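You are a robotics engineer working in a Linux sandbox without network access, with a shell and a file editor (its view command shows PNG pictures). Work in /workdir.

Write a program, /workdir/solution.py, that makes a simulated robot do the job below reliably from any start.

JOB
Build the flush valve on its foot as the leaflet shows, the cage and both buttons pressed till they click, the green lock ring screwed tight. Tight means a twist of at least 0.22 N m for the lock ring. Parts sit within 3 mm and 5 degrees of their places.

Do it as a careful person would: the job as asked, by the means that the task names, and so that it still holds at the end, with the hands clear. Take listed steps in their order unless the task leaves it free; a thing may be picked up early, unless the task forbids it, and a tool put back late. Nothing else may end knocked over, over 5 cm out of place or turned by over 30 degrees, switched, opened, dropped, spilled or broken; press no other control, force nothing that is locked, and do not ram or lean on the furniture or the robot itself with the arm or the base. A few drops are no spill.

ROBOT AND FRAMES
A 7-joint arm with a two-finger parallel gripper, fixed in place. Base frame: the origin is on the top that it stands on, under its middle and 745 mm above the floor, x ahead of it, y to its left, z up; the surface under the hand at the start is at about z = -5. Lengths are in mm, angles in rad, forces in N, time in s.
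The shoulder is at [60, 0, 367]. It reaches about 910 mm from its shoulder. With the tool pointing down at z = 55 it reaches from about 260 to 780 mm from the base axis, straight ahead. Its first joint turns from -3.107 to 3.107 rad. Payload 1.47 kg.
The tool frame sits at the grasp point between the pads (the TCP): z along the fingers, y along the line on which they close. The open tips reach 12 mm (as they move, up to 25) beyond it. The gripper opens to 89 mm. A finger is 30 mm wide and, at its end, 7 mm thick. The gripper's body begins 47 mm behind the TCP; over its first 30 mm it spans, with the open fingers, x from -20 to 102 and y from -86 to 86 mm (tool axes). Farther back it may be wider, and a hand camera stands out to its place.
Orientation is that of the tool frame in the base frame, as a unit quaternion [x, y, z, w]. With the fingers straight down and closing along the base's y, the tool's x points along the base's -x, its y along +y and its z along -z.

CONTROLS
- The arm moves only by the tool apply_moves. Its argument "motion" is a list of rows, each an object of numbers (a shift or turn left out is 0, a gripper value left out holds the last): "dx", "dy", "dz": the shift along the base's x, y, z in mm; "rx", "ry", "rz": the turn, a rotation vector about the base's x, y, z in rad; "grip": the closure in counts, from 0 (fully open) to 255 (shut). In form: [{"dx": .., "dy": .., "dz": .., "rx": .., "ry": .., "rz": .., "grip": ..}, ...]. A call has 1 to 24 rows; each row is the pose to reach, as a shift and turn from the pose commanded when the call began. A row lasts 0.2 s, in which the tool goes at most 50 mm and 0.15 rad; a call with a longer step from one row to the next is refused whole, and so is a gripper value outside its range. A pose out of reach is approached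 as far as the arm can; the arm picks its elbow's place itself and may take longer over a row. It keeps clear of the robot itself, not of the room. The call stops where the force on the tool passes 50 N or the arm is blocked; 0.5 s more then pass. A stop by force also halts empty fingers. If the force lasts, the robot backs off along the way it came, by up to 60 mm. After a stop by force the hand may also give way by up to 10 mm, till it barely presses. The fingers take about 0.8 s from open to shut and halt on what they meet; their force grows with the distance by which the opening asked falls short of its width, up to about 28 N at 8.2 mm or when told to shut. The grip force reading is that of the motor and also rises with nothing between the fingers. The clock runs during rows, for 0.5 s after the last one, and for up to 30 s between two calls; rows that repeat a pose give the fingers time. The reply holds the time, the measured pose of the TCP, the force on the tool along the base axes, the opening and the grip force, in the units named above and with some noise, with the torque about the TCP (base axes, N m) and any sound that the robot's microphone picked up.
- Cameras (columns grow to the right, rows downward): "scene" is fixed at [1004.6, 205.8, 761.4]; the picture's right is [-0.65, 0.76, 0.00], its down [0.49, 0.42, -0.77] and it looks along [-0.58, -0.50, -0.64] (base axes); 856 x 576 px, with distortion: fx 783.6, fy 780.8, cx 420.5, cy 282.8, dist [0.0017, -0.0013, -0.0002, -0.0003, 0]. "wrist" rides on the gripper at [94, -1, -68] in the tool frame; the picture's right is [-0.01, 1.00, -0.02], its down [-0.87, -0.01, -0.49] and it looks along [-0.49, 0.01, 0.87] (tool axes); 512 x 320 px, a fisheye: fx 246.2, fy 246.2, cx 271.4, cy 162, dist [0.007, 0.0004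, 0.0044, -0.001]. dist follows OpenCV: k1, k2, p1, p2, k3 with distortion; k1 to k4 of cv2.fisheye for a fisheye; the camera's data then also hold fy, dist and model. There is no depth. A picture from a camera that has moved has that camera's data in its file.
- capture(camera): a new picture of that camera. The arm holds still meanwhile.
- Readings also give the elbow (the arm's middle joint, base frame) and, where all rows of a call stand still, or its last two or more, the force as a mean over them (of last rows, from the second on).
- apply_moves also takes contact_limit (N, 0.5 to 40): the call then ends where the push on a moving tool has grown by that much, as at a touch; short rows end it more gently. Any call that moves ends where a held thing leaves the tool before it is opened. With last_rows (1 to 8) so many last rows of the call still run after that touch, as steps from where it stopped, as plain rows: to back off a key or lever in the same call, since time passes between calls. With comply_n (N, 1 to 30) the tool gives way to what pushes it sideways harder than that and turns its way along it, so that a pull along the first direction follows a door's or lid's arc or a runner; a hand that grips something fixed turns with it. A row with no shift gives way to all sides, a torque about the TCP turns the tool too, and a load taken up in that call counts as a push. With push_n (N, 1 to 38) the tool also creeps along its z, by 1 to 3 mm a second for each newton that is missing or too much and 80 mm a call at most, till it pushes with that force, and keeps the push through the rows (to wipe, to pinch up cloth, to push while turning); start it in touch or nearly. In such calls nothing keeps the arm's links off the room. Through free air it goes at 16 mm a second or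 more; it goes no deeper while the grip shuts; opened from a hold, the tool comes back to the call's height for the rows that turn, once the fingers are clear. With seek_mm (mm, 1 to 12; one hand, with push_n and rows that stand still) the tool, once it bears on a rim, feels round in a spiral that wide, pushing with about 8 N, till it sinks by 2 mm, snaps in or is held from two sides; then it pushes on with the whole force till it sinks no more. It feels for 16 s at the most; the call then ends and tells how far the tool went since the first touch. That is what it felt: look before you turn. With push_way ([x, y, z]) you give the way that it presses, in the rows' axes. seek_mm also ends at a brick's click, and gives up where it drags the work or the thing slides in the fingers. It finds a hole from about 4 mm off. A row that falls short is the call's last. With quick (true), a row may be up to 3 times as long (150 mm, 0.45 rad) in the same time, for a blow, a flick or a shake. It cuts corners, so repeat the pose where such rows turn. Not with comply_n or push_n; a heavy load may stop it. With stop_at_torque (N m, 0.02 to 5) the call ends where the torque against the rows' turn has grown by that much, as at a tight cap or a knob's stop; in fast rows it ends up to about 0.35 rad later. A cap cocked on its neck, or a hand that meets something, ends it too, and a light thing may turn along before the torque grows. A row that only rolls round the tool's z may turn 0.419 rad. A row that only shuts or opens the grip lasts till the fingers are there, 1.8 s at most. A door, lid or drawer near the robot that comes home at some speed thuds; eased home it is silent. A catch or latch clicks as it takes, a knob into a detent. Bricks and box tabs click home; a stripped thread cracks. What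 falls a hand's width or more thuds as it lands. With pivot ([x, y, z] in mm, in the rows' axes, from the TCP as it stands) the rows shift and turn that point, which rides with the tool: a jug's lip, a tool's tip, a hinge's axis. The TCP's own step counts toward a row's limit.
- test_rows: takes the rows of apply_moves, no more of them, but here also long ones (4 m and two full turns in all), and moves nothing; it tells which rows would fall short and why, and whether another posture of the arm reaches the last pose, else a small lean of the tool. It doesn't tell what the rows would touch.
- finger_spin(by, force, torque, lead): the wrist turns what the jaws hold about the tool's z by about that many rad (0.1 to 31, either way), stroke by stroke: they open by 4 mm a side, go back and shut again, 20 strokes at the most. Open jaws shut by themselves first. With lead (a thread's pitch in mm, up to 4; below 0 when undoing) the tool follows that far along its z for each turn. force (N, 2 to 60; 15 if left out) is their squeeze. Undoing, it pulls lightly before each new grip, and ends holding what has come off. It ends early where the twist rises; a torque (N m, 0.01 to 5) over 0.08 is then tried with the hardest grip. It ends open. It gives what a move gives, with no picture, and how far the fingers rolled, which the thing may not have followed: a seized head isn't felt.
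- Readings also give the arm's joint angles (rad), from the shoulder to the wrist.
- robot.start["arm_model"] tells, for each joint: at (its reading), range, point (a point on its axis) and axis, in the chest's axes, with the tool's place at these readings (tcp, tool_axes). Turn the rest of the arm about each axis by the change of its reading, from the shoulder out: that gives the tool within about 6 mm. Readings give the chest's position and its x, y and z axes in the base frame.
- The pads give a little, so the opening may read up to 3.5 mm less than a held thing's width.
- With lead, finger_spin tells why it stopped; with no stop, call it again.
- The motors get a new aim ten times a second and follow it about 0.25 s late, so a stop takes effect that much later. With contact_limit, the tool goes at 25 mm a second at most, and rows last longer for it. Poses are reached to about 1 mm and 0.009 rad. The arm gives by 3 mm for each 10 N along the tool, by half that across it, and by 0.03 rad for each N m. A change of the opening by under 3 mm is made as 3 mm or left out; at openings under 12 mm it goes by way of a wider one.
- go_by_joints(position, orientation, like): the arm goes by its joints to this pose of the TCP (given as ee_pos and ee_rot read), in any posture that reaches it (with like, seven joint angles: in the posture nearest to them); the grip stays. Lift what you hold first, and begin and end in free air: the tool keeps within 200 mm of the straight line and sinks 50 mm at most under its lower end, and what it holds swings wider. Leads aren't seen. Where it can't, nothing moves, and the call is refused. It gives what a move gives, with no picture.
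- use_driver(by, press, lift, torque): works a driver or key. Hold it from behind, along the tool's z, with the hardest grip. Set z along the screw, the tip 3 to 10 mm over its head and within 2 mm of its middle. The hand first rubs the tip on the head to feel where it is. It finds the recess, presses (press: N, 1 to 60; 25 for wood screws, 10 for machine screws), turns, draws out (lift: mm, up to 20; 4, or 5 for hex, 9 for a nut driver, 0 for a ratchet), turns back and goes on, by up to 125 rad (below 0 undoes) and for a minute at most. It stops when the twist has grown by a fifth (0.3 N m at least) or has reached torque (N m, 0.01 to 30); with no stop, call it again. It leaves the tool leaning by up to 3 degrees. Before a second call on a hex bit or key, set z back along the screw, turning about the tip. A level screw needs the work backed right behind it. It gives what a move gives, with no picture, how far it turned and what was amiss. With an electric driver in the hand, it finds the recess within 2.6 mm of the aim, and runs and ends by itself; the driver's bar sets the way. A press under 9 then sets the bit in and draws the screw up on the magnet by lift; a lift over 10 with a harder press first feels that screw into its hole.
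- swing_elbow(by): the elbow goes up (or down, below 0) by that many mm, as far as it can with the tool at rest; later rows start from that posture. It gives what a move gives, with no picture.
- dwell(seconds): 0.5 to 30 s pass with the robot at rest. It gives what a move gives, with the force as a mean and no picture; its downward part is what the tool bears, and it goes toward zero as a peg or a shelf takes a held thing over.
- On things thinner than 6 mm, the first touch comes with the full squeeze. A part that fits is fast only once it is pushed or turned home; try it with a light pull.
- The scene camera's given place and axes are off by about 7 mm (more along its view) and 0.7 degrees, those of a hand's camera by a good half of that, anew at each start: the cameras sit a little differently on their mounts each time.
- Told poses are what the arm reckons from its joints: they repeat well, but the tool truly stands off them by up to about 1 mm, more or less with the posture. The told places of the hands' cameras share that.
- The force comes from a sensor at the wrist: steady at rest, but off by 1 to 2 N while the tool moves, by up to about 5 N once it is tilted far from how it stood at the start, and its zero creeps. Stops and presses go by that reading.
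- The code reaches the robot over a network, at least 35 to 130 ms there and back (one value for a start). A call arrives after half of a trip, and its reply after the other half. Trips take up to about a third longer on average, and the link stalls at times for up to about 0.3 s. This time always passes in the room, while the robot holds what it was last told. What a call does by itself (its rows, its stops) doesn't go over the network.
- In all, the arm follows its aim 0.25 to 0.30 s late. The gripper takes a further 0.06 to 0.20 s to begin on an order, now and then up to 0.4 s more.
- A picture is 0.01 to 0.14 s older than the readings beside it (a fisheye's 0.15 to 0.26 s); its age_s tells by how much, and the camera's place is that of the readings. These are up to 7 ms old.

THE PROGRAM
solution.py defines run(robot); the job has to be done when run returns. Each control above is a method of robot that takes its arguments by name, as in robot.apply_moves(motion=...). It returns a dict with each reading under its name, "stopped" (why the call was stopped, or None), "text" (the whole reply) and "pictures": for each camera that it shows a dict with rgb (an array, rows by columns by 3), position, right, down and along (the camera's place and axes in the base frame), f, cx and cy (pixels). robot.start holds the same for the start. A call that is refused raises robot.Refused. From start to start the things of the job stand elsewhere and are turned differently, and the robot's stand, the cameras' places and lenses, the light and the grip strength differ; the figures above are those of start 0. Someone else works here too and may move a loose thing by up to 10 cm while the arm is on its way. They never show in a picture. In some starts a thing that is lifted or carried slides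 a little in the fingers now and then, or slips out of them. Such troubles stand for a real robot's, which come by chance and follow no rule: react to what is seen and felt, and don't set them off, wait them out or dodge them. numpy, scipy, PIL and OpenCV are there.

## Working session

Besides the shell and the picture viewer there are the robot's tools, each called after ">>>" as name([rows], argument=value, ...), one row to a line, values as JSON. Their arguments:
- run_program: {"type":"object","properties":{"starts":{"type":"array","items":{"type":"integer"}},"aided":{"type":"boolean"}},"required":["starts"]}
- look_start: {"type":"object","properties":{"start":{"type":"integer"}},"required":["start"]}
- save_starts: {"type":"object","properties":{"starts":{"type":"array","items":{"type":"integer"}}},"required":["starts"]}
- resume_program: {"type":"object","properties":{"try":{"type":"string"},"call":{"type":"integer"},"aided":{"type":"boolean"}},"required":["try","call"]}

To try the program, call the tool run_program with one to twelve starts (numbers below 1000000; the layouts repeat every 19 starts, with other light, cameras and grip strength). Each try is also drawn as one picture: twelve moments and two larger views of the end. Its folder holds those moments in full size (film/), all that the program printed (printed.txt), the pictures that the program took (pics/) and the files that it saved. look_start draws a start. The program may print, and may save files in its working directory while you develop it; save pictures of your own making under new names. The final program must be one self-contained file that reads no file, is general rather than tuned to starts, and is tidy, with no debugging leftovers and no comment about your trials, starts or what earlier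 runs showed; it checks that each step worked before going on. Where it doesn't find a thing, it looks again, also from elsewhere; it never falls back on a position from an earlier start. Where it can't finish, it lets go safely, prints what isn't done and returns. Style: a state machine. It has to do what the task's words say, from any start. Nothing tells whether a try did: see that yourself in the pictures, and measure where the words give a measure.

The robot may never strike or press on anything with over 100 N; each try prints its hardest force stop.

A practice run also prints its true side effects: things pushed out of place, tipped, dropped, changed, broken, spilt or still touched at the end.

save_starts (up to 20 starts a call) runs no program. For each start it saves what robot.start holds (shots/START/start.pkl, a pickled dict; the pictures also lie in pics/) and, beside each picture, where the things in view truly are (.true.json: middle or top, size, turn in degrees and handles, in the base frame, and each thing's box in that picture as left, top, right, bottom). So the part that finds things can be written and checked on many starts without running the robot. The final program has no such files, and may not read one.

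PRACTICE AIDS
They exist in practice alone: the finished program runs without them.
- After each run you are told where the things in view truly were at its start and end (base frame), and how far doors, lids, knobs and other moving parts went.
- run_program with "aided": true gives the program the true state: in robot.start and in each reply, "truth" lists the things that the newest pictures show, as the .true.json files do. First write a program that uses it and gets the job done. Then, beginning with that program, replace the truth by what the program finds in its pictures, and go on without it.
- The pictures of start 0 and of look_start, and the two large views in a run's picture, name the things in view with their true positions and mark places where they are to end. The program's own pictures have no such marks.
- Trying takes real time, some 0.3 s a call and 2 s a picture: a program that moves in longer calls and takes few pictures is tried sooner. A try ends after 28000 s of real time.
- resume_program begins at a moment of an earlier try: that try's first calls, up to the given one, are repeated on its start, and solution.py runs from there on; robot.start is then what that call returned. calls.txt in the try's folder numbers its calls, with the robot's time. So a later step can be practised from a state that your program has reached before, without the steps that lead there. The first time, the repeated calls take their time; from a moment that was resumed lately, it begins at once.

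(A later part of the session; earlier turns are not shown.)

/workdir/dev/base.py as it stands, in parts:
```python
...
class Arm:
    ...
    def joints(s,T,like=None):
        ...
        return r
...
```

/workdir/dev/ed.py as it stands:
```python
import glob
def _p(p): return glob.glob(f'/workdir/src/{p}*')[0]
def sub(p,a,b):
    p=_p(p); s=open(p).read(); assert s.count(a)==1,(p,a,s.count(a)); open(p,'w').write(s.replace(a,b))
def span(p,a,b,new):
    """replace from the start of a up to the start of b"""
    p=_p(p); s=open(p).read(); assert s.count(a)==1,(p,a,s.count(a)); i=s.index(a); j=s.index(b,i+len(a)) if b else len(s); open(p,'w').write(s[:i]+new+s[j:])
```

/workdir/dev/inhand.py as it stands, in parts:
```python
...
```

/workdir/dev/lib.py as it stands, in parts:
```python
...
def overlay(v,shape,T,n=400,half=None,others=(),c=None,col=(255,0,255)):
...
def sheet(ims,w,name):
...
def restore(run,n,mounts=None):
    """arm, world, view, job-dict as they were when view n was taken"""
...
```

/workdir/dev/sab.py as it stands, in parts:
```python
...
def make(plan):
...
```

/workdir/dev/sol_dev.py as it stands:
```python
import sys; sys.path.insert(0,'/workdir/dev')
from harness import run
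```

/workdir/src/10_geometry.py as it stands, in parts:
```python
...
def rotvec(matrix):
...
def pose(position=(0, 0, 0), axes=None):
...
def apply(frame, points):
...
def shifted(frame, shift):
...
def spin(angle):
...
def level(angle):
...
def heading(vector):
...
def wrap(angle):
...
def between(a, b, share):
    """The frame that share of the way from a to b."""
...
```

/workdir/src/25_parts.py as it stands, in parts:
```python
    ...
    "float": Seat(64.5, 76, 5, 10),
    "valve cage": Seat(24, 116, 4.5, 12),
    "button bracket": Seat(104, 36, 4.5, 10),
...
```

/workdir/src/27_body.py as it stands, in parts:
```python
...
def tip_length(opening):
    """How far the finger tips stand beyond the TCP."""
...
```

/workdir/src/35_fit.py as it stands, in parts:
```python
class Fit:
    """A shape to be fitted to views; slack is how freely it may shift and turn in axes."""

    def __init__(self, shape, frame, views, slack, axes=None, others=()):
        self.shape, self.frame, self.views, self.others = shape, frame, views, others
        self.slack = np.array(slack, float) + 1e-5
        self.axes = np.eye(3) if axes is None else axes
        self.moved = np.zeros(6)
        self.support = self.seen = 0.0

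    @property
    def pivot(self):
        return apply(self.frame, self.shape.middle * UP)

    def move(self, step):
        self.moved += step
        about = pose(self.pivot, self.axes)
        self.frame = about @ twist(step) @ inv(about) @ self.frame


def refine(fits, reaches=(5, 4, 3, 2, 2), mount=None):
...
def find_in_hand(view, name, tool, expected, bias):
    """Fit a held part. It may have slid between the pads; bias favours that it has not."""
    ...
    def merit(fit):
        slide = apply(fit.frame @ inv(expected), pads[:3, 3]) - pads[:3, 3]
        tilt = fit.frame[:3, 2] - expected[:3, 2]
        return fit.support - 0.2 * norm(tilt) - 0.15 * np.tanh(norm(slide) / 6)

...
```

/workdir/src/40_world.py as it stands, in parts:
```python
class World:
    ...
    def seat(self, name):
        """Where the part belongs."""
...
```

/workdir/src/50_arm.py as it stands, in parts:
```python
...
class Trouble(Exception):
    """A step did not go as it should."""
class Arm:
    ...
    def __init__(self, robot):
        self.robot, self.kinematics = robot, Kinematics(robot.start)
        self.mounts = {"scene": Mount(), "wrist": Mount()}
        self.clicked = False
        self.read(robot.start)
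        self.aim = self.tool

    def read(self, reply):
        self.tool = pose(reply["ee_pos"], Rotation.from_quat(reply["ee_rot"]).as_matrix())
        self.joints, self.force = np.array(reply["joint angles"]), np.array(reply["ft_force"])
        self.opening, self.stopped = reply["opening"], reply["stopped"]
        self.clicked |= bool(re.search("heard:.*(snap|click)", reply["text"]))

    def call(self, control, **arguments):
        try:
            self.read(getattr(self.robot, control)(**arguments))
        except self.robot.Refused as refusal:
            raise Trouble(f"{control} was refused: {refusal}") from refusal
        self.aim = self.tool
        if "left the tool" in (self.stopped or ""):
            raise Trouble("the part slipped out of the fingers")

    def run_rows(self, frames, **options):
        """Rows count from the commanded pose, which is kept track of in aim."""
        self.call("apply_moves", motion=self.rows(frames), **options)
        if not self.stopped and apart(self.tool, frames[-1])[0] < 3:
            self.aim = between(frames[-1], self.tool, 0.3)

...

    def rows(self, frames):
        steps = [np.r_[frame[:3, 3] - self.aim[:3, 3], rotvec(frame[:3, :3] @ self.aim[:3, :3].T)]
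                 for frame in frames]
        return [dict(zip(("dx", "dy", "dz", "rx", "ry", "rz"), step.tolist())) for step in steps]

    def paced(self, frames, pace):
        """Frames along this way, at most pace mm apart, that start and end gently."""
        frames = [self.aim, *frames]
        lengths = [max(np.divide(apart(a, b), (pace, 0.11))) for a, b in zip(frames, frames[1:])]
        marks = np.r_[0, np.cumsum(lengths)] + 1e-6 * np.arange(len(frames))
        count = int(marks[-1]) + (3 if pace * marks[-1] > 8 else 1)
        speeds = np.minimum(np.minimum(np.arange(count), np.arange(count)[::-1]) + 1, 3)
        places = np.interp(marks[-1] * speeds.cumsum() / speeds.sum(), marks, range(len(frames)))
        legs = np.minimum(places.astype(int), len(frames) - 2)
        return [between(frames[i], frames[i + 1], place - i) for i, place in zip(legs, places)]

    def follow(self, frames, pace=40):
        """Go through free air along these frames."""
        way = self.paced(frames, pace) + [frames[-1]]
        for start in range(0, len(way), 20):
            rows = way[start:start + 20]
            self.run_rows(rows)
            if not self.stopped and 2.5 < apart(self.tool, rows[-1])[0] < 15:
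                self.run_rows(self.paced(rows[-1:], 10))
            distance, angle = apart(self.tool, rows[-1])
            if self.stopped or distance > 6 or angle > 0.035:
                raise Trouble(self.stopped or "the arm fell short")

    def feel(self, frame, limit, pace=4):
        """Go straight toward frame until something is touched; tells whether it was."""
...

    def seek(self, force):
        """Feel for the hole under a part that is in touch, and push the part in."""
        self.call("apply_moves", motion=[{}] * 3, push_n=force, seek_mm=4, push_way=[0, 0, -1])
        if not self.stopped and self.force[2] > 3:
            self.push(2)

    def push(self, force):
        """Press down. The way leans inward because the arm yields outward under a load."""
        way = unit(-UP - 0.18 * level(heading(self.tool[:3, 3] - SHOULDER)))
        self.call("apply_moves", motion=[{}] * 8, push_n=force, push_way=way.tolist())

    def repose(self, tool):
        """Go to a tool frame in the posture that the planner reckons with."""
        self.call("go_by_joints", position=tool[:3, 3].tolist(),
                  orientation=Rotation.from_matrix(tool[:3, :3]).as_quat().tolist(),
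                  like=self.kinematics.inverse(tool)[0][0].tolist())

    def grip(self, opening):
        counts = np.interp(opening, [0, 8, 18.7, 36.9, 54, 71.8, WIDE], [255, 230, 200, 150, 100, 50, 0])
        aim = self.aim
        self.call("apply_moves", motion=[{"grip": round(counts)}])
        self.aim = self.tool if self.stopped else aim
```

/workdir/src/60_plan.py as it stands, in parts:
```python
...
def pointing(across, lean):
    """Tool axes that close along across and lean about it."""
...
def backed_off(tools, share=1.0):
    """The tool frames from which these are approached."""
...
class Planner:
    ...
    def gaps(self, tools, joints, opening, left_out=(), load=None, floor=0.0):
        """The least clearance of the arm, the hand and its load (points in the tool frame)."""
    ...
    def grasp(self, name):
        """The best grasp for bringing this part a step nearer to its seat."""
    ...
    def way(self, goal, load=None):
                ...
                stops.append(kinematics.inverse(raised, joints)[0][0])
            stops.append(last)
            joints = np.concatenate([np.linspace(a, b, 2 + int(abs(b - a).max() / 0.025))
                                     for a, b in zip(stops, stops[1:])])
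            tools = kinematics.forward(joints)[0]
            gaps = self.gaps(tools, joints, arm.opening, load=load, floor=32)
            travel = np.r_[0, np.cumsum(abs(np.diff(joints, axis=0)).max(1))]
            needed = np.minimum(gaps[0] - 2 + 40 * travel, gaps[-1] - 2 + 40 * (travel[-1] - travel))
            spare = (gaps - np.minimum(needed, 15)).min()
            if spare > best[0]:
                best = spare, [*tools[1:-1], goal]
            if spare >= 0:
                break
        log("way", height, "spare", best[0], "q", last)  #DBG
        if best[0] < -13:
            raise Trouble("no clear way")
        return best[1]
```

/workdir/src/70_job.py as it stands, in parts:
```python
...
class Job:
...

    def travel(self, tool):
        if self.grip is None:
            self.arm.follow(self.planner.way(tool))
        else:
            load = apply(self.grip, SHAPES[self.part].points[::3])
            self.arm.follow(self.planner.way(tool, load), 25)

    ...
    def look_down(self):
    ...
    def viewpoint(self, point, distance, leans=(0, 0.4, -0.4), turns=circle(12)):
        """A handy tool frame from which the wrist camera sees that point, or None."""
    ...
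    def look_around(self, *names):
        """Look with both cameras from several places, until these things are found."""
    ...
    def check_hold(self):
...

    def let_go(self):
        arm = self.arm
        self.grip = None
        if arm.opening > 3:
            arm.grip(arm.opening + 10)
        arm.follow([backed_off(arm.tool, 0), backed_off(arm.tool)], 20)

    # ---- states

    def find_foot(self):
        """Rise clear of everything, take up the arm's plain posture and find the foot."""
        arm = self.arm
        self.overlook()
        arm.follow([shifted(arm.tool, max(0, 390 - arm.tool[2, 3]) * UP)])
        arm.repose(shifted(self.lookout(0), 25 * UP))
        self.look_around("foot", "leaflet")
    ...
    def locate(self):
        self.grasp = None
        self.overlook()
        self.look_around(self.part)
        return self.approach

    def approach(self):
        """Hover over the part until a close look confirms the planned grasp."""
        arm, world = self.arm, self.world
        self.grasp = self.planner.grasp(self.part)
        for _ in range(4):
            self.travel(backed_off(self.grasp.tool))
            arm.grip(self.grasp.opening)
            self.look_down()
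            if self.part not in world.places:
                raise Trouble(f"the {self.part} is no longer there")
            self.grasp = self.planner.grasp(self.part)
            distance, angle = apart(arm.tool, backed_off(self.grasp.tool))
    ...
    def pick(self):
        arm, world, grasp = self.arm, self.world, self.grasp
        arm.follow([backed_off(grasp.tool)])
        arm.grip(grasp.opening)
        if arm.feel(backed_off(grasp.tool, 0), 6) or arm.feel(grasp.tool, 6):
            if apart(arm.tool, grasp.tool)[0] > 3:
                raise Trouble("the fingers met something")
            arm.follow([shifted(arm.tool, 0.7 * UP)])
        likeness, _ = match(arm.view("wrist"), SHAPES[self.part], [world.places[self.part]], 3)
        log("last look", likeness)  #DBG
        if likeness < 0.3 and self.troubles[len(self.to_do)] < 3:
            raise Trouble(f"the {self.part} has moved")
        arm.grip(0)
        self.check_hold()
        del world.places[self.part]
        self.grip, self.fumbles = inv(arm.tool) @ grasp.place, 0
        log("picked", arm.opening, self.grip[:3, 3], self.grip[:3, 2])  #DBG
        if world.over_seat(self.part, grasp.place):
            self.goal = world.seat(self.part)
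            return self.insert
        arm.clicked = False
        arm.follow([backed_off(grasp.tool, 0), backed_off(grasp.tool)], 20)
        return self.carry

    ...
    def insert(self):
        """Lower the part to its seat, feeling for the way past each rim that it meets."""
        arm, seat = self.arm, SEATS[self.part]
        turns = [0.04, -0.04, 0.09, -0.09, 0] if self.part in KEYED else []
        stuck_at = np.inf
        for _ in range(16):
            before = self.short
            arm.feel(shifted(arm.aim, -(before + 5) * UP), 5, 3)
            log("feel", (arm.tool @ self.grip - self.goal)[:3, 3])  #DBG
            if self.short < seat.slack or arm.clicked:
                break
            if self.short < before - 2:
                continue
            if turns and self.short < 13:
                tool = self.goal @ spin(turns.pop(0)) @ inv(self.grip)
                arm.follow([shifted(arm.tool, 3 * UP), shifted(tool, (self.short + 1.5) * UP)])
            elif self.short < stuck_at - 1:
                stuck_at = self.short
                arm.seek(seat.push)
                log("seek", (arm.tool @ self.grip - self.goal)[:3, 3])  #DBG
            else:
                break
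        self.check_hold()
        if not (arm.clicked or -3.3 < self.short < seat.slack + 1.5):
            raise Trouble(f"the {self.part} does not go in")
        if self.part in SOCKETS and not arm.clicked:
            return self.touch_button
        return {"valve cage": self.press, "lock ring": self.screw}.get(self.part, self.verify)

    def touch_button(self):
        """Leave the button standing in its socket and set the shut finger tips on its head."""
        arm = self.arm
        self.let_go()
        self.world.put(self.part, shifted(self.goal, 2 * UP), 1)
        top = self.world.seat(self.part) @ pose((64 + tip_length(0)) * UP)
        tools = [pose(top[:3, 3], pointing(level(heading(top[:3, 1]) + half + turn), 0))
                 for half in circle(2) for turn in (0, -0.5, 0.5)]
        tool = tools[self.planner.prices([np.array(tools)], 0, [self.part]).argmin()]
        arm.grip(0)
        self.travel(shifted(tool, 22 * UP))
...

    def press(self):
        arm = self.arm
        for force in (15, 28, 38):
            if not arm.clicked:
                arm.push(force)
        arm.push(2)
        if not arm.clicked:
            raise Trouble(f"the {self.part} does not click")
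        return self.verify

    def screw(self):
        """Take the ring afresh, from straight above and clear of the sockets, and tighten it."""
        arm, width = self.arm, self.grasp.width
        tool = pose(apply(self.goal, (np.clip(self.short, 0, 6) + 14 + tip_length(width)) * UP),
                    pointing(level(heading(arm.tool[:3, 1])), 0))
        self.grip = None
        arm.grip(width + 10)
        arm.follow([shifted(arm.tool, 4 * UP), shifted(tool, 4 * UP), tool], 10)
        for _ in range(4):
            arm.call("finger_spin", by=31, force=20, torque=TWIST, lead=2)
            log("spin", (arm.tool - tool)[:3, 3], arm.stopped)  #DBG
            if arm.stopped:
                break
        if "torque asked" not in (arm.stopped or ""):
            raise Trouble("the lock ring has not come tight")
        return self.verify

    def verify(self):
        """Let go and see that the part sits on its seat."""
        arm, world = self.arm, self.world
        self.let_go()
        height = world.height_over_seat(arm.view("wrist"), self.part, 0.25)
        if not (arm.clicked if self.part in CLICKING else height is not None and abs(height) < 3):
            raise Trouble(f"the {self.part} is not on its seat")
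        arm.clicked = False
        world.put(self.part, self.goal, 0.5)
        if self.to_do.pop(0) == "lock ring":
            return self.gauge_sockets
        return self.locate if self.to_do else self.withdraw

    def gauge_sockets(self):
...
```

```bash
cd /workdir
cat > dev/e1.py <<'E'
from ed import *
sub('50',"""        self.clicked = False
        self.read""","""        self.clicks = 0         # catches heard to snap, less those heard to pop open
        self.wary = False       # after a collision, all moves are slow and end at a touch
        self.read""")
span('50',"        self.joints, self.force = np.array(reply","    def call(","""        self.joints, self.opening = np.array(reply["joint angles"]), reply["opening"]
        self.force, self.torque = np.array(reply["ft_force"]), np.array(reply["ft_torque"])
        self.stopped = reply["stopped"] or ""
        sounds = " ".join(re.findall("heard:.*", reply["text"]))
        self.clicks = max(0, self.clicks + len(re.findall("snap|click", sounds)) - sounds.count("pop"))

""")
sub('50','''in (self.stopped or ""):''','''in self.stopped:''')
span('50',"    def rows(self, frames):","    def paced(","")
sub('50','''        self.call("apply_moves", motion=self.rows(frames), **options)
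''','''        self.move([np.r_[(frame - self.aim)[:3, 3], rotvec(frame[:3, :3] @ self.aim[:3, :3].T)]
                   for frame in frames], **options)
''')
sub('50','''    def run_rows(self''','''    def move(self, steps, **options):
        rows = [dict(zip(("dx", "dy", "dz", "rx", "ry", "rz"), step.tolist())) for step in steps]
        self.call("apply_moves", motion=rows, **options)

    def run_rows(self''')
sub('50','''            self.run_rows(rows)
''','''            self.run_rows(rows, **({"contact_limit": 15} if self.wary else {}))
            self.wary |= "force" in self.stopped or "blocked" in self.stopped
''')
span('50',"    def seek(","    def repose(",'''    def seek(self, force):
        """Feel for the hole under a part that is in touch, push the part in and ease off."""
        self.call("apply_moves", motion=[{}] * 3, push_n=force, push_way=[0, 0, -1], seek_mm=4)
        if not self.stopped and self.force[2] > 3:
            self.call("apply_moves", motion=[{}] * 8, push_n=2, push_way=[0, 0, -1])

    def press(self, clicks):
        """Press down, harder and harder, until there are that many clicks; then ease off.
        The arm yields outward under a load, so each step also steers it back."""
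        start, total = self.tool[:3, 3], np.zeros(3)
        way = -UP - 0.38 * level(heading(start - SHOULDER))
        for _ in range(16):
            if self.clicks >= clicks or self.force[2] > 41 or start[2] - self.tool[2, 3] > 12:
                break
            astray = (self.tool[:3, 3] - start - 0.15 * self.force) * (1, 1, 0)
            step = min(2.8, 0.3 * (45 - self.force[2])) * way - 0.6 * astray
            self.move([step, step])
            log("   press", self.tool[:3, 3] - start, self.force)  #DBG
            if self.stopped:
                return
            total += step
        back = (self.tool[:3, 3] - start) * UP - total
        self.move([share * back for share in (0.3, 0.6, 1, 1)])

''')
# job
sub('70','''    def travel(self, tool):''','''    @property
    def clicks_due(self):
        """How many catches have to be shut when the present part is home."""
        return sum(name not in self.to_do[1:] for name in CLICKING)

    @property
    def clicked(self):
        return self.part in CLICKING and self.arm.clicks >= self.clicks_due

    def travel(self, tool):''')
sub('70','''        arm.clicked = False
        arm.follow([backed''','''        arm.follow([backed''')
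span('70','''        stuck_at = np.inf
''','''    def touch_button''','''        slack, stuck_at = seat.slack, np.inf
        for _ in range(16):
            before = self.short
            arm.feel(shifted(arm.aim, -(before + 5) * UP), 5, 3)
            log("feel", (arm.tool @ self.grip - self.goal)[:3, 3])  #DBG
            if self.short < slack or self.clicked:
                break
            if self.short < before - 2:
                continue
            if turns and self.short < 15:
                lifted = shifted(arm.tool, 1.5 * UP)
                turned = shifted(self.goal @ spin(turns.pop(0)) @ inv(self.grip), (self.short + 1.5) * UP)
                arm.run_rows([lifted, between(lifted, turned, 0.5), turned, turned])
                if abs(arm.torque[2]) > 0.25:   # it does not turn, so it has found its keyway
                    arm.run_rows([lifted, lifted])
                    slack = self.short
            elif self.short < stuck_at - 1:
                stuck_at = self.short
                arm.seek(seat.push)
                log("seek", (arm.tool @ self.grip - self.goal)[:3, 3])  #DBG
            else:
                break
        self.check_hold()
        if not (self.clicked or -3.3 < self.short < slack + 1.5):
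            raise Trouble(f"the {self.part} does not go in")
        if self.part in SOCKETS and not self.clicked:
            return self.touch_button
        return {"valve cage": self.press, "lock ring": self.take_ring}.get(self.part, self.verify)

''')
span('70','''    def press(self):''','''    def verify''','''    def press(self):
        self.arm.press(self.clicks_due)
        if not self.clicked:
            raise Trouble(f"the {self.part} does not click")
        return self.verify

    def take_ring(self):
        """Take the ring afresh, from straight above and high enough to clear the sockets."""
        height, self.grip = np.clip(self.short, 0, 6) + 14, None
        self.straddle(height, heading(self.arm.tool[:3, 1]))
        return self.screw

    def screw(self):
        arm = self.arm
        for _ in range(4):
            was = arm.tool  #DBG
            arm.call("finger_spin", by=31, force=20, torque=TWIST, lead=2)
            log("spin", (arm.tool - was)[:3, 3], arm.stopped or None)  #DBG
            if arm.clicks < self.clicks_due:
                return self.press_cage_again
            if "torque asked" in arm.stopped:
                return self.verify
            if arm.stopped:
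                break
        raise Trouble("the lock ring has not come tight")

    def press_cage_again(self):
        """The cage was heard to pop out: press it home by the ring and the bracket."""
        arm = self.arm
        height = (arm.tool - self.goal)[2, 3] - tip_length(self.grasp.width)
        turn = heading(self.world.places["foot"][:3, 1])
        self.straddle(2, turn)
        arm.grip(0)
        arm.feel(shifted(arm.tool, -10 * UP), 3, 3)
        arm.press(self.clicks_due)
        self.straddle(np.clip(height, 14, 20), turn)
        if arm.clicks < self.clicks_due:
            raise Trouble("the valve cage does not click again")
        return self.screw

''')
sub('70','''        if not (arm.clicked if self.part''','''        if not (self.clicked if self.part''')
sub('70','''        arm.clicked = False
        world.put(self.part, self.goal, 0.5)''','''        arm.clicks = min(arm.clicks, self.clicks_due)
        world.put(self.part, self.goal, 0.5)''')
span('70','''    def let_go(self):''','''    # ---- states''','''    def straddle(self, height, turn):
        """Bring the open fingers around the ring, their tips that high over its seat."""
        arm, width = self.arm, self.grasp.width
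        arm.grip(width + 10)
        point = apply(self.goal, (height + tip_length(width)) * UP)
        outward = heading(point - SHOULDER) - np.pi / 2
        angles = np.linspace(wrap(heading(arm.tool[:3, 1]) - outward), wrap(2 * (turn - outward)) / 2, 9)
        above = point + (max(0, arm.tool[2, 3] - point[2]) + 4) * UP
        way = [pose(above, pointing(level(outward + angle), 0)) for angle in angles]
        arm.follow([shifted(arm.tool, 4 * UP), *way, pose(point, way[-1][:3, :3])], 10)

    def let_go(self):
        """Open the fingers a little and back off, as far as the arm can."""
        arm = self.arm
        self.grip = None
        if arm.opening > 3:
            arm.grip(arm.opening + 10)
        arm.run_rows(arm.paced([backed_off(arm.tool, 0), backed_off(arm.tool)], 20))

''')
E
./py e1.py; grep -n "joint angles\|finge {" runs/025_start10/log.txt | head -3; grep -h -o "stopped[^/]*" runs/*/log.txt | sed 's/[0-9]\+/N/g' | sort | uniq -c | cut -c1-230
```

```text
440:   # 185 finge {'by': 31, 'force': 20, 'torque': 0.35, 'lead': 2} 418.80 [237.0, -352.9, 143.9] F [0.3, 0.0, -0.1] o 73.30 mean force: [0.21, 0.01, 0.16] / fingers rolled: 18.85 / strokes: 7
442:   # 186 finge {'by': 31, 'force': 20, 'torque': 0.35, 'lead': 2} 440.10 [237.2, -353.2, 144.2] F [0.1, 0.3, 0.4] o 73.30 mean force: [0.11, 0.16, 0.38] / fingers rolled: 0.017 / strokes: 2 / stopped: the twist at the wrist rose to the torque asked for
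    372 stopped in row N: TOUCH
     53 stopped in row N: it sank and bears again, or is held from two sides; the commanded pose is now the measured one
     18 stopped in row N: the force on the tool passed its limit at N N (the readings are from after the stop); the commanded pose is now the measured one
     16 stopped in row N: the force on the tool passed its limit at N N (the readings are from after the stop); the commanded pose is now the measured one 
     26 stopped in row N: the held thing left the tool; the commanded pose is now the measured one
      2 stopped: the force on the tool passed its limit at N N (the readings are from after the stop); the commanded pose is now the measured one
      3 stopped: the jaws are shut, and hold nothing
      3 stopped: the jaws are shut, and hold nothing the jaws are shut, and hold nothing {'name': 'lock ring', 'centre': [N.N, -N.N, N.N], 'size': [N.N, N.N, N.N], 'yaw': -N.N, 'tilt': N, 'foot_top_z': [-N.N, N.N]}
     15 stopped: the twist at the wrist rose to the torque asked for
```

```bash
cd /workdir && cat > dev/e2.py <<'E'
from ed import *
span('70','''    def straddle(self''','''    def let_go''','''    def straddle(self, height, turn=0.0):
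        """Set the open fingers upright around the ring, their tips that high over its seat."""
        arm, width = self.arm, self.grasp.width
        arm.grip(width + 10)
        tool = pose(apply(self.goal, (height + tip_length(width)) * UP),
                    pointing(level(heading(arm.tool[:3, 1]) + turn), 0))
        above = shifted(tool, (max(0, (arm.tool - tool)[2, 3]) + 4) * UP)
        arm.follow([shifted(arm.tool, 4 * UP), above @ spin(turn / 2), above, tool], 10)

''')
sub('70','self.straddle(height, heading(self.arm.tool[:3, 1]))','self.straddle(height)')
sub('70','''        turn = heading(self.world.places["foot"][:3, 1])
        self.straddle(2, turn)
''','''        askew = heading(self.world.places["foot"][:3, 1]) - heading(arm.tool[:3, 1])
        self.straddle(2, arm.joints[6] + wrap(2 * (askew - arm.joints[6])) / 2)
''')
sub('70','self.straddle(np.clip(height, 14, 20), turn)','self.straddle(np.clip(height, 14, 20))')
sub('50','''self.wary |= "force" in self.stopped or "blocked" in self.stopped''','''self.wary |= bool(self.stopped)''')
sub('25','"valve cage": Seat(24, 116, 4.5, 12)','"valve cage": Seat(24, 116, 6, 12)')
sub('60','spare = (gaps - np.minimum(needed, 15)).min()','spare = min((gaps - np.minimum(needed, 15)).min(), gaps[-1])')
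sub('70','''        self.look_around(self.part)
        return self.approach
''','''        self.look_around(self.part)
        return self.inspect if self.troubles[len(self.to_do)] > 1 else self.approach

    def inspect(self):
        """After repeated trouble, see the part and its neighbours from yet another side."""
        middle = apply(self.world.places[self.part], SHAPES[self.part].middle)
        tool = self.viewpoint(middle, 130, (0, 0.4, -0.4, 0.8, -0.8),
                              2.4 * self.troubles[len(self.to_do)] + np.array([-0.7, 0, 0.7]))
        if tool is not None:
            self.travel(tool)
            self.look_down()
            self.look_around(self.part)
        return self.approach
''')
E
./py e2.py; grep -h "^way" runs/025*/log.txt | awk '{print $4}' | sort -n | head -5; sed -i 's/s+62\*UP/s+122*UP/' dev/sab.py; cp dev/sol_dev.py solution.py; cat rs
```

```text
-4.50
-3.27
-1.56
-0.16
-0.09
#!/bin/bash
# rs RUN N : write a solution.py that resumes from that snapshot
cat > /workdir/solution.py <<F
import sys; sys.path.insert(0,'/workdir/dev')
import harness
def run(robot): harness.run(robot,'$(ls -d /workdir/runs/$1 | tail -1)/snap/$2.pkl')
F
```

```bash
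cd /workdir && cat > dev/e3.py <<'E'
from ed import *
sub('60','spare = min((gaps - np.minimum(needed, 15)).min(), gaps[-1])','spare = (gaps - np.minimum(needed, 15)).min()')
sub('60','if best[0] < -13:','if min(best[0], gaps[-1]) < -13:')
sub('60','"spare", best[0],','"spare", best[0], gaps[-1],')
E
./py e3.py
```

```text
(no output)
```

>>> run_program(starts=[33,15,35,17,18,26], aided=true)

```text
start 33: the program ran to its end; ended at 547 s after 238 calls; force stops 0; side effects: none; picture: runs/046_start33/film.png
truly, at the start (base frame, mm): valve seal middle [391.0, -375.0, 6.0], turned 17.0 degrees; overflow tube middle [578.0, -213.0, 51.0], turned -82.0 degrees; float middle [96.0, -452.0, 13.0], turned -68.0 degrees; button bracket middle [299.0, -107.0, 9.0], turned 129.0 degrees; valve cage middle [100.0, -370.0, 25.0], turned -80.0 degrees; lock ring middle [435.0, -135.0, 11.0], turned 9.0 degrees; full flush button middle [477.0, -437.0, 7.0], turned -26.0 degrees; half flush button middle [456.0, -258.0, 5.0], turned -34.0 degrees; leaflet middle [299.0, -597.0, 131.0], turned -178.0 degrees
truly, at the end (base frame, mm): valve seal middle [241.0, -305.0, 38.0], turned 18.0 degrees; overflow tube middle [240.0, -304.0, 86.0], turned -80.0 degrees; button bracket middle [240.0, -292.0, 113.0], turned -178.0 degrees; valve cage middle [240.0, -301.0, 77.0], turned -178.0 degrees; lock ring middle [240.0, -304.0, 124.0], turned 4.0 degrees; full flush button middle [250.0, -260.0, 139.0], turned 29.0 degrees; half flush button middle [227.0, -261.0, 139.0], turned 36.0 degrees; leaflet middle [299.0, -597.0, 131.0], turned -178.0 degrees
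The flush valve is built.

start 15: the program ran to its end; ended at 546 s after 252 calls; force stops 0; side effects: none; picture: runs/046_start15/film.png
truly, at the start (base frame, mm): valve seal middle [729.0, -462.0, 4.0], turned -116.0 degrees; overflow tube middle [658.0, -215.0, 49.0], turned 34.0 degrees; float middle [598.0, -229.0, 11.0], turned 161.0 degrees; button bracket middle [477.0, -108.0, 7.0], turned 171.0 degrees; valve cage middle [163.0, -265.0, 24.0], turned 176.0 degrees; lock ring middle [22.0, -281.0, 9.0], turned -6.0 degrees; full flush button middle [644.0, -425.0, 5.0], turned -31.0 degrees; half flush button middle [716.0, -382.0, 3.0], turned 86.0 degrees
truly, at the end (base frame, mm): valve seal middle [377.0, -278.0, 36.0], turned -113.0 degrees; overflow tube middle [376.0, -279.0, 84.0], turned 37.0 degrees; button bracket middle [376.0, -266.0, 111.0], turned -177.0 degrees; valve cage middle [377.0, -275.0, 75.0], turned -177.0 degrees; lock ring middle [377.0, -278.0, 122.0], turned 31.0 degrees; full flush button middle [386.0, -234.0, 137.0], turned 15.0 degrees; half flush button middle [363.0, -235.0, 137.0], turned -59.0 degrees; leaflet middle [333.0, -549.0, 129.0], turned 175.0 degrees
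The flush valve is built.

start 35: the program ran to its end; ended at 636 s after 278 calls; force stops 0; side effects: none; picture: runs/046_start35/film.png
truly, at the start (base frame, mm): valve seal middle [690.0, 154.0, 0.0], turned -162.0 degrees; overflow tube middle [494.0, -26.0, 45.0], turned 12.0 degrees; float middle [558.0, 69.0, 7.0], turned 26.0 degrees; button bracket middle [230.0, -117.0, 3.0], turned 97.0 degrees; valve cage middle [235.0, 107.0, 20.0], turned 94.0 degrees; lock ring middle [340.0, -69.0, 5.0], turned -32.0 degrees; full flush button middle [457.0, 208.0, 1.0], turned 148.0 degrees; half flush button middle [571.0, 264.0, -1.0], turned 62.0 degrees
truly, at the end (base frame, mm): valve seal middle [419.0, 41.0, 33.0], turned -157.0 degrees; overflow tube middle [419.0, 42.0, 81.0], turned 21.0 degrees; button bracket middle [409.0, 49.0, 107.0], turned -128.0 degrees; valve cage middle [416.0, 44.0, 71.0], turned -128.0 degrees; lock ring middle [419.0, 42.0, 118.0], turned -35.0 degrees; full flush button middle [392.0, 78.0, 133.0], turned 56.0 degrees; half flush button middle [377.0, 60.0, 133.0], turned -31.0 degrees; leaflet middle [613.0, -178.0, 126.0], turned -129.0 degrees
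pick: the part slipped out of the fingers
carry: the part slipped out of the fingers
The flush valve is built.

start 17: the program ran to its end; ended at 555 s after 257 calls; force stops 0; side effects: none; picture: runs/046_start17/film.png
truly, at the start (base frame, mm): valve seal middle [202.0, -291.0, 7.0], turned -136.0 degrees; overflow tube middle [571.0, -131.0, 52.0], turned -112.0 degrees; float middle [711.0, -140.0, 13.0], turned 6.0 degrees; button bracket middle [438.0, -223.0, 9.0], turned -174.0 degrees; valve cage middle [263.0, -26.0, 26.0], turned 126.0 degrees; lock ring middle [27.0, -155.0, 11.0], turned -137.0 degrees; full flush button middle [428.0, -51.0, 7.0], turned 54.0 degrees; half flush button middle [502.0, -103.0, 5.0], turned 64.0 degrees
truly, at the end (base frame, mm): valve seal middle [314.0, -177.0, 39.0], turned -134.0 degrees; overflow tube middle [314.0, -177.0, 87.0], turned -112.0 degrees; button bracket middle [313.0, -164.0, 113.0], turned -178.0 degrees; valve cage middle [314.0, -174.0, 78.0], turned -177.0 degrees; lock ring middle [314.0, -177.0, 124.0], turned -141.0 degrees; full flush button middle [324.0, -132.0, 140.0], turned 25.0 degrees; half flush button middle [301.0, -133.0, 140.0], turned -62.0 degrees; leaflet middle [315.0, -433.0, 132.0], turned 177.0 degrees; button stand middle [577.0, -241.0, 12.0], turned 161.0 degrees
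carry: the part slipped out of the fingers
The flush valve is built.

start 18: the program ran to its end; ended at 710 s after 313 calls; force stops 0; side effects: none; picture: runs/046_start18/film.png
truly, at the start (base frame, mm): valve seal middle [525.0, 31.0, -2.0], turned 154.0 degrees; overflow tube middle [457.0, 167.0, 43.0], turned 168.0 degrees; float middle [308.0, -316.0, 5.0], turned 157.0 degrees; button bracket middle [378.0, -261.0, 1.0], turned -144.0 degrees; valve cage middle [96.0, -285.0, 18.0], turned -155.0 degrees; lock ring middle [219.0, -133.0, 3.0], turned 171.0 degrees; full flush button middle [507.0, -155.0, -1.0], turned -19.0 degrees; half flush button middle [689.0, -43.0, -3.0], turned -21.0 degrees; leaflet middle [557.0, -349.0, 123.0], turned -135.0 degrees
truly, at the end (base frame, mm): valve seal middle [366.0, -139.0, 30.0], turned 151.0 degrees; overflow tube middle [366.0, -139.0, 78.0], turned 160.0 degrees; button bracket middle [358.0, -130.0, 105.0], turned -140.0 degrees; valve cage middle [364.0, -137.0, 69.0], turned -140.0 degrees; lock ring middle [366.0, -139.0, 116.0], turned 159.0 degrees; full flush button middle [347.0, -98.0, 131.0], turned 67.0 degrees; half flush button middle [329.0, -113.0, 131.0], turned 82.0 degrees; leaflet middle [557.0, -349.0, 123.0], turned -135.0 degrees
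pick: the valve seal has moved
carry: the part slipped out of the fingers
recover: the part slipped out of the fingers
The flush valve is built.

start 26: the program ran to its end; ended at 628 s after 297 calls; force stops 0; side effects: none; picture: runs/046_start26/film.png
truly, at the start (base frame, mm): valve seal middle [545.0, 228.0, 3.0], turned -79.0 degrees; overflow tube middle [692.0, 106.0, 48.0], turned 36.0 degrees; float middle [616.0, 293.0, 10.0], turned 37.0 degrees; button bracket middle [468.0, -50.0, 6.0], turned -146.0 degrees; valve cage middle [425.0, 145.0, 22.0], turned 137.0 degrees; lock ring middle [268.0, -53.0, 8.0], turned -108.0 degrees; full flush button middle [599.0, 128.0, 4.0], turned 161.0 degrees; half flush button middle [735.0, 275.0, 2.0], turned -27.0 degrees
truly, at the end (base frame, mm): valve seal middle [529.0, 58.0, 35.0], turned -78.0 degrees; overflow tube middle [529.0, 58.0, 83.0], turned 37.0 degrees; button bracket middle [521.0, 67.0, 110.0], turned -133.0 degrees; valve cage middle [527.0, 60.0, 74.0], turned -133.0 degrees; lock ring middle [530.0, 58.0, 121.0], turned -114.0 degrees; full flush button middle [506.0, 97.0, 136.0], turned 50.0 degrees; half flush button middle [490.0, 80.0, 136.0], turned 87.0 degrees
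insert: the full flush button does not go in
insert: the full flush button does not go in
The flush valve is built.
```

```bash
cd /workdir; ./sm '046_start18'; ./sm '046_start26'; grep -h "^way" runs/046*/log.txt | awk '{print $5}' | sort -n | head -4; grep -h "  press" runs/046_start26/log.txt | head -14
```

```text
## 046_start18
26 seal mount 17: L0.00 
   !pick the valve seal has moved 
39 seal mount 17: L0.93 H0.80/0.79 f37.3 f37.2 s-0.8 f-0.8 V0.84/0.87/-0.8 
98 tube mount 28: L0.43 TRUE(1 2 -4 t1) H0.62/0.63 f3.1 V0.69/0.76/0.0 
116 float mount 48: L0.95 H0.86/0.85 f0.5 V0.65/0.96/-0.7 
136 cage stand 58: L0.88 
   !carry the part slipped out of the fingers 
   !recover the part slipped out of the fingers 
157 cage stand 58: L0.82 H0.69/0.67 d0.2 
183 cage mount 37: L0.80 H0.66/0.68 f1.3 snap V0.78/0.75/-0.5 
208 bracket mount 54: L0.79 H0.68/0.78 f26.0 f25.1 s-0.1 f-0.1 V0.66/0.79/1.4 
229 ring mount 49: L0.98 H0.52/0.88 SLID(2,0) f17.8 f7.2 spin-5.5 spin-0.5T V0.81/0.99/0.1 S0.85/0.0 
257 half mount 15: L0.91 H0.84/0.85 f1.0 t0.1 snap V0.82/0.70/-0.2 
287 full mount 21: L0.66 H0.79/0.81 f1.1 t0.3 snap V0.76/0.66/-0.2
## 046_start26
26 seal mount 17: L0.96 H0.78/0.74 f37.2 f36.9 s-1.7 f-1.7 V0.84/0.89/1.4 
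47 tube mount 28: L0.82 H0.54/0.64 f-0.7 V0.85/0.77/0.7 
65 float mount 48: L0.98 H0.85/0.86 f0.2 V0.68/0.90/-0.6 
84 cage stand 58: L0.62 H0.56/0.64 d-0.3 
103 cage mount 37: L0.92 H0.71/0.72 f1.0 snap V0.82/0.77/-1.2 
133 bracket mount 54: L0.92 H0.68/0.81 f0.1 V0.75/0.87/0.9 
152 ring mount 49: L0.98 H0.77/0.83 f15.5 f6.5 spin-5.4T V0.83/0.96/0.1 S0.88/-0.3 
179 half fetch 15: L0.92 H0.89/0.86 d-0.4 
198 half mount 15: L0.89 H0.87/0.89 f1.4 t-0.2 snap V0.83/0.70/0.1 
230 full mount 21: L0.66 H0.58/0.81 SLID(21,14) TRUE(3 7 12 t14) H1.00/0.99 f-5.3 
   !insert the full flush button does not go in TRUE(3 8 12 t14) H1.00/0.98 f-5.1 
   !insert the full flush button does not go in TRUE(8 7 10 t14) H0.85/0.84 d-4.7 
269 full mount 21: L0.77 H0.78/0.88 f0.6 t0.0 snap V0.83/0.63/0.0
13.22
13.22
14.22
14.22
   press [ 0.  -0.1 -0.1] [-1.9  0.5  5.5]
   press [-0.1  0.1 -0.1] [-1.7 -0.5  8.9]
   press [-0.5  0.1 -0.2] [-1.2 -0.3 13.5]
   press [-0.2  0.  -0.2] [-3.2 -0.5 19.1]
   press [-0.1 -0.1 -0.5] [-2.7 -0.4 23.2]
   press [ 0.2 -0.3 -0.6] [-2.9  0.  26.4]
   press [-0.7 -0.4 -3.3] [-1.3  0.3 26.4]
   press [ 0.1  0.  -0.1] [-0.6  0.7  5.7]
   press [-0.5 -0.1 -0.2] [-0.2  0.7  8.7]
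   press [-0.1  0.3 -0.3] [-0.8  0.4 14.2]
   press [ 0.   0.4 -0.3] [-1.5  0.2 19.5]
   press [ 0.6  0.9 -0.5] [-1.8  0.5 24.6]
   press [-0.3 -0.6 -1.5] [-2.3  0.  26.4]
   press [ 0.   0.2 -0.1] [0.  1.  6.6]
```

```bash
cd /workdir && cat dev/show.py dev/t_hand.py; grep -n -A3 "view" runs/046_start26/log.txt | grep -B2 "in hand 0\|in hand 1" | tail -22 | cut -c1-150
```

```text
"""show.py RUN half n1 n2 ... : crops around the TCP (half>0) or whole pictures (half=0) with known things drawn"""
from lib import *
R,half=sys.argv[1],float(sys.argv[2]); ims=[]
ns=sys.argv[3:] or sorted(int(f.split('/')[-1][:-4]) for f in glob.glob(f'/workdir/runs/{R}/views/*'))
for n in ns:
    a,w,v,d=restore(R,n)
    if half: im=virt(v,apply(a.tool,[0,0,30]),half,500)[0]
    else:
        im=cv2.resize(v.rgb[:,:,::-1].astype(np.uint8),None,fx=768/v.size[0],fy=768/v.size[0],interpolation=cv2.INTER_CUBIC)
        for k,f in w.places.items():
            P,_,g=v.outline(SHAPES[k],f)
            for u in v.project(apply(f,P[g>0][::3])): cv2.circle(im,tuple((((u+.5)*768/v.size[0]-.5)*16).astype(int).tolist()),8,(255,0,255),-1,cv2.LINE_AA,4)
        im=np.pad(im,((0,520-len(im)),(0,0),(0,0)))
    cv2.putText(im,str(n),(8,28),0,.9,(0,255,255),2); ims.append(im)
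sheet(ims,min(len(ims),3 if half else 2),'../v/a.png')
from inhand import *
import harness,lib
def one(R):
    o=[]; rng=np.random.default_rng(0)
    for R,n,a,w,v,d in cases([R]):
        name=d['job']['to_do'][0]; G=Grasp(*d['job']['grasp']); g=d['job']['grip']; L=[]
        if n>400: break
        lib.log=lambda *x:L.append(x)
        sq=inv(g)@np.diag([1,min(1,a.opening/17.8) if name=='valve seal' else 1,1,1])@g
        f=find_in_hand(v,name,a.tool,a.tool@g@sq,.2); x=L[0]; t=d['truth'].get(name); T=f.frame@inv(sq)
        e=norm(t['centre']-apply(T,SHAPES[name].middle)) if t else 0
        P=a.tool@pose(16*UP); E=P@twist([rng.uniform(-4,4),0,0,0,rng.uniform(-.35,.35),0])@inv(P); h=find_in_hand(v,name,a.tool,shifted(E@f.frame,rng.uniform(0,6)*UP),.2)
        de=norm((h.frame-f.frame)[:2,3]),57*norm((h.frame-f.frame)[:3,2])
        o.append('%d%s:%.2f/%.2f%s%s%s%s'%(n,name.split()[0 if name in SOCKETS else -1][:2]+G.use[0].upper(),x[1],x[4],x[-1][:1],'!E%.0f'%e if e>2.5 else '','y%.0f'%x[2][2] if abs(x[2][2])>2 else '','!P%.0f,%.0f'%de if (de[0]>2.5 or de[1]>4) and G.use=='mount' else ''))
    return R[-1]+' '+' '.join(o)
if __name__=='__main__':
    from multiprocessing import Pool
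    for r in Pool(2).imap(one,sys.argv[1:]): print(r)
505-truth in hand [-0.9 -0.9 -1.2] tilt 0 0
506-in hand 0.87 [ 1.1  -0.66  0.  ] slid 0.89 [0.97 0.95] 
--
565:   view 241 wrist
566-truth in hand [-0.3 -0.6 -0.3] tilt 1 0
567-in hand 0.58 [-0.38 -0.75  0.  ] slid 0.81 [21.13 13.76] SLID
--
571:   view 244 wrist
572-truth in hand [ 2.8  7.1 12.2] tilt 14 0
573-in hand 1.00 [-0.06 -0.07 -0.  ] slid 0.99 [0.23 0.06] 
--
585:   view 250 wrist
586-truth in hand [ 2.8  8.3 12.3] tilt 14 0
587-in hand 1.00 [ 0.18 -0.04  0.  ] slid 0.98 [0.54 0.35] 
--
601:   view 258 wrist
602-truth in hand [ 8.2  7.2 10.3] tilt 96 82
603-in hand 0.85 [-0.2  -0.47  0.  ] slid 0.84 [0.99 0.61] 
--
643:   view 280 wrist
644-truth in hand [-0.7 -0.6 -0.8] tilt 1 0
645-in hand 0.78 [-0.29 -0.49 -0.  ] slid 0.88 [4.34 1.82] 
```

```bash
cd /workdir && cat > dev/q3.py <<'E'
from lib import *
ims=[]
for n in (241,244,280):
    a,w,v,d=restore('046_start26',n); g=d['job']['grip']; name=d['job']['to_do'][0]
    f=find_in_hand(v,name,a.tool,a.tool@g,.25)
    ims+= [overlay(v,SHAPES[name],a.tool@g,420,45,c=apply(a.tool,[0,0,35])),overlay(v,SHAPES[name],f.frame,420,45,c=apply(a.tool,[0,0,35]))]
    print(apply(g,57.6*UP),apply(inv(a.tool)@f.frame,57.6*UP),g[:3,2],f.seen)
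sheet(ims[0::2]+ims[1::2],3,'../v/a.png')
E
./py q3.py
```

```text
in hand 0.58 [-0.38 -0.75  0.  ] slid 0.81 [21.13 13.76] SLID
[ 6.54 -0.01 17.15] [ 0.06  1.04 26.97] [ 0.87  0.   -0.49] 43.0
in hand 1.00 [-0.06 -0.07 -0.  ] slid 0.99 [0.23 0.06] 
[ 0.06  1.04 26.97] [ 0.08  1.   27.  ] [ 0.73  0.   -0.69] 43.0
in hand 0.78 [-0.29 -0.49 -0.  ] slid 0.88 [4.34 1.82] 
[ 7.47  0.18 17.59] [ 7.57 -0.06 17.7 ] [ 0.72 -0.   -0.69] 34.0
```

View /workdir/v/a.png

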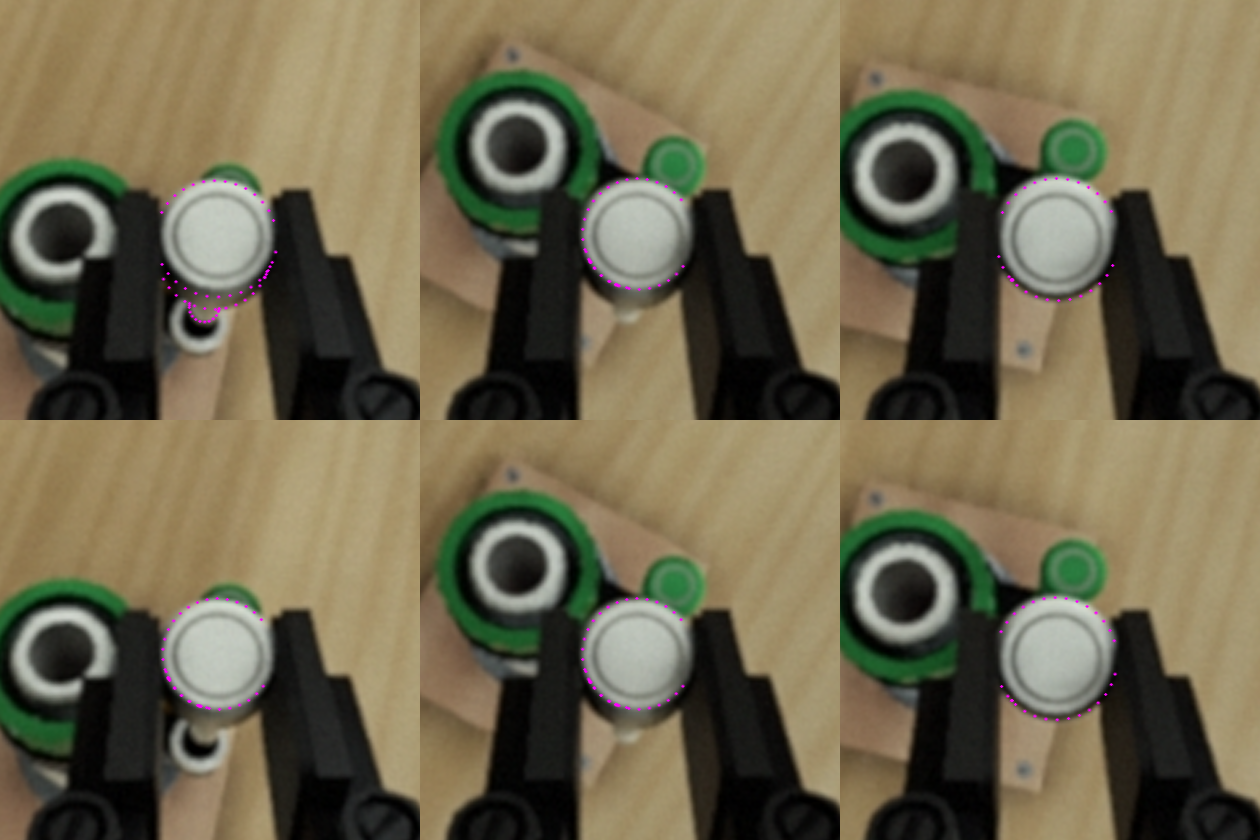

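```bash
cd /workdir && cat dev/inhand.py | head -20; cat > dev/e4.py <<'E'
from ed import *
sub('35','''        return fit.support - 0.2 * norm(tilt) - 0.15 * np.tanh(norm(slide) / 6)''','''        return (fit.support * min(1, 1.1 * fit.seen / (plain.seen + 1)) - 0.2 * norm(tilt)
                - 0.13 * np.tanh(norm(slide) / 6) - 0.004 * norm(slide))''')
E
./py e4.py; sed -i 's/a.tool@g@sq,.2)/a.tool@g@sq,.25)/; s/return R\[-1\]/return R[-7:]/' dev/t_hand.py; time ./py t_hand.py $(cd runs; ls -d 025* 029* 046*) | sed -E 's/ [0-9]+[a-z]{2}[A-Z]:[0-9.]+\/[0-9.]+( |$)/ . /g; s/ [0-9]+[a-z]{2}[A-Z]:[0-9.]+\/[0-9.]+( |$)/ . /g'
```

```text
from lib import *
def cases(runs):
    for R in runs:
        for n in sorted(int(f.split('/')[-1][:-4]) for f in glob.glob(f'/workdir/runs/{R}/views/*')):
            d=pickle.load(open(f'/workdir/runs/{R}/views/{n}.pkl','rb'))
            if d['job']['grip'] is not None and d['pic'].get('model')=='fisheye': yield (R,n,*restore(R,n))
if __name__=='__main__':
    import harness
    ims=[]
    for R,n,a,w,v,d in cases(sys.argv[1:]):
        im=overlay(v,SHAPES[d['job']['to_do'][0]],a.tool@d['job']['grip'],300,half=60); cv2.putText(im,f'{R[:3]} {n}',(5,20),0,.6,(0,255,255),2); ims.append(im)
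    sheet(ims,5,'../v/a.png')
start10 . . . 95caS:0.70/0.77!E4 . 139brF:0.42/0.84S . . . 235fuM:0.80/0.76!P8,7
start11 35seM:0.70/0.68!P1,9 . . 101caS:0.63/0.74!E3 . . . . 218haF:0.38/0.32!E18 238haM:0.77/0.68!P9,7 265fuM:0.72/0.76!P3,4
start12 36seM:0.87/0.84!P1,9 . . . . . 156riM:0.48/0.76S . . 
_start3 63seM:0.84/0.81!P1,9 . . 135caF:0.44/0.64Sy-2 154caS:0.50/0.57y-2 . . . . 277haM:0.79/0.83!P8,7 316fuM:0.74/0.69!P3,4
_start6 35seM:0.68/0.70!P1,9 . . 99caS:0.25/0.56Sy-6 . . . . 212haM:0.87/0.88!P4,5 . 273fuM:0.85/0.84!P3,4
_start8 35seM:0.76/0.74!P1,9 56tuM:0.64/0.64!P16,12 . 94caS:0.78/0.76y2 . . . . 208haM:0.92/0.81!P1,4 234fuM:0.73/0.79!P7,5
start32 35seM:0.46/0.70S!P1,9 56tuM:0.61/0.68!P7,10 . 100caS:0.55/0.72!E3y4 . 145brM:0.53/0.75S . . . 
start15 . . . . 114caS:0.77/0.77y2 . 159brM:0.58/0.83S . 205haM:0.95/0.91!P4,5 235fuM:0.87/0.83!P9,7
start17 35seM:0.65/0.71!P2,5 . . 95caS:0.79/0.79y5 113caM:0.47/0.58!E7y-4 . . 193haM:0.90/0.89!P3,3 241fuM:0.87/0.85!P4,5
start18 . 107tuM:0.62/0.63!E4 . 167caS:0.69/0.67y3 . . 238riM:0.52/0.88S . . 
start26 35seM:0.78/0.74!P1,9 . . 94caS:0.56/0.64y-8 . . . . . 241fuM:0.58/0.68!P9,7 244fuM:1.00/0.99!E14!P4,4 250fuM:1.00/0.98!E15 258fuF:0.85/0.84!E15 . 
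start33 35seM:0.82/0.83!P1,9 . . 96caS:0.63/0.72!E4y-3 . . . . 221fuM:0.81/0.92!P4,5
start35 35seM:0.87/0.82!P1,9 . . . . . . 231haM:0.87/0.84!P4,7 264fuM:0.88/0.88!P4,5
real	1m3.784s
user	2m1.832s
sys	0m0.379s
```

```bash
cd /workdir && cat > solution.py <<'E'
import sys; sys.path.insert(0,'/workdir/dev')
import sab
run=sab.make(dict(seal=['flip',30],tube=[40],float=[35],bracket=['flip',45],ring=[40],half=[20],full=[30]))
E
```

```text
(no output)
```

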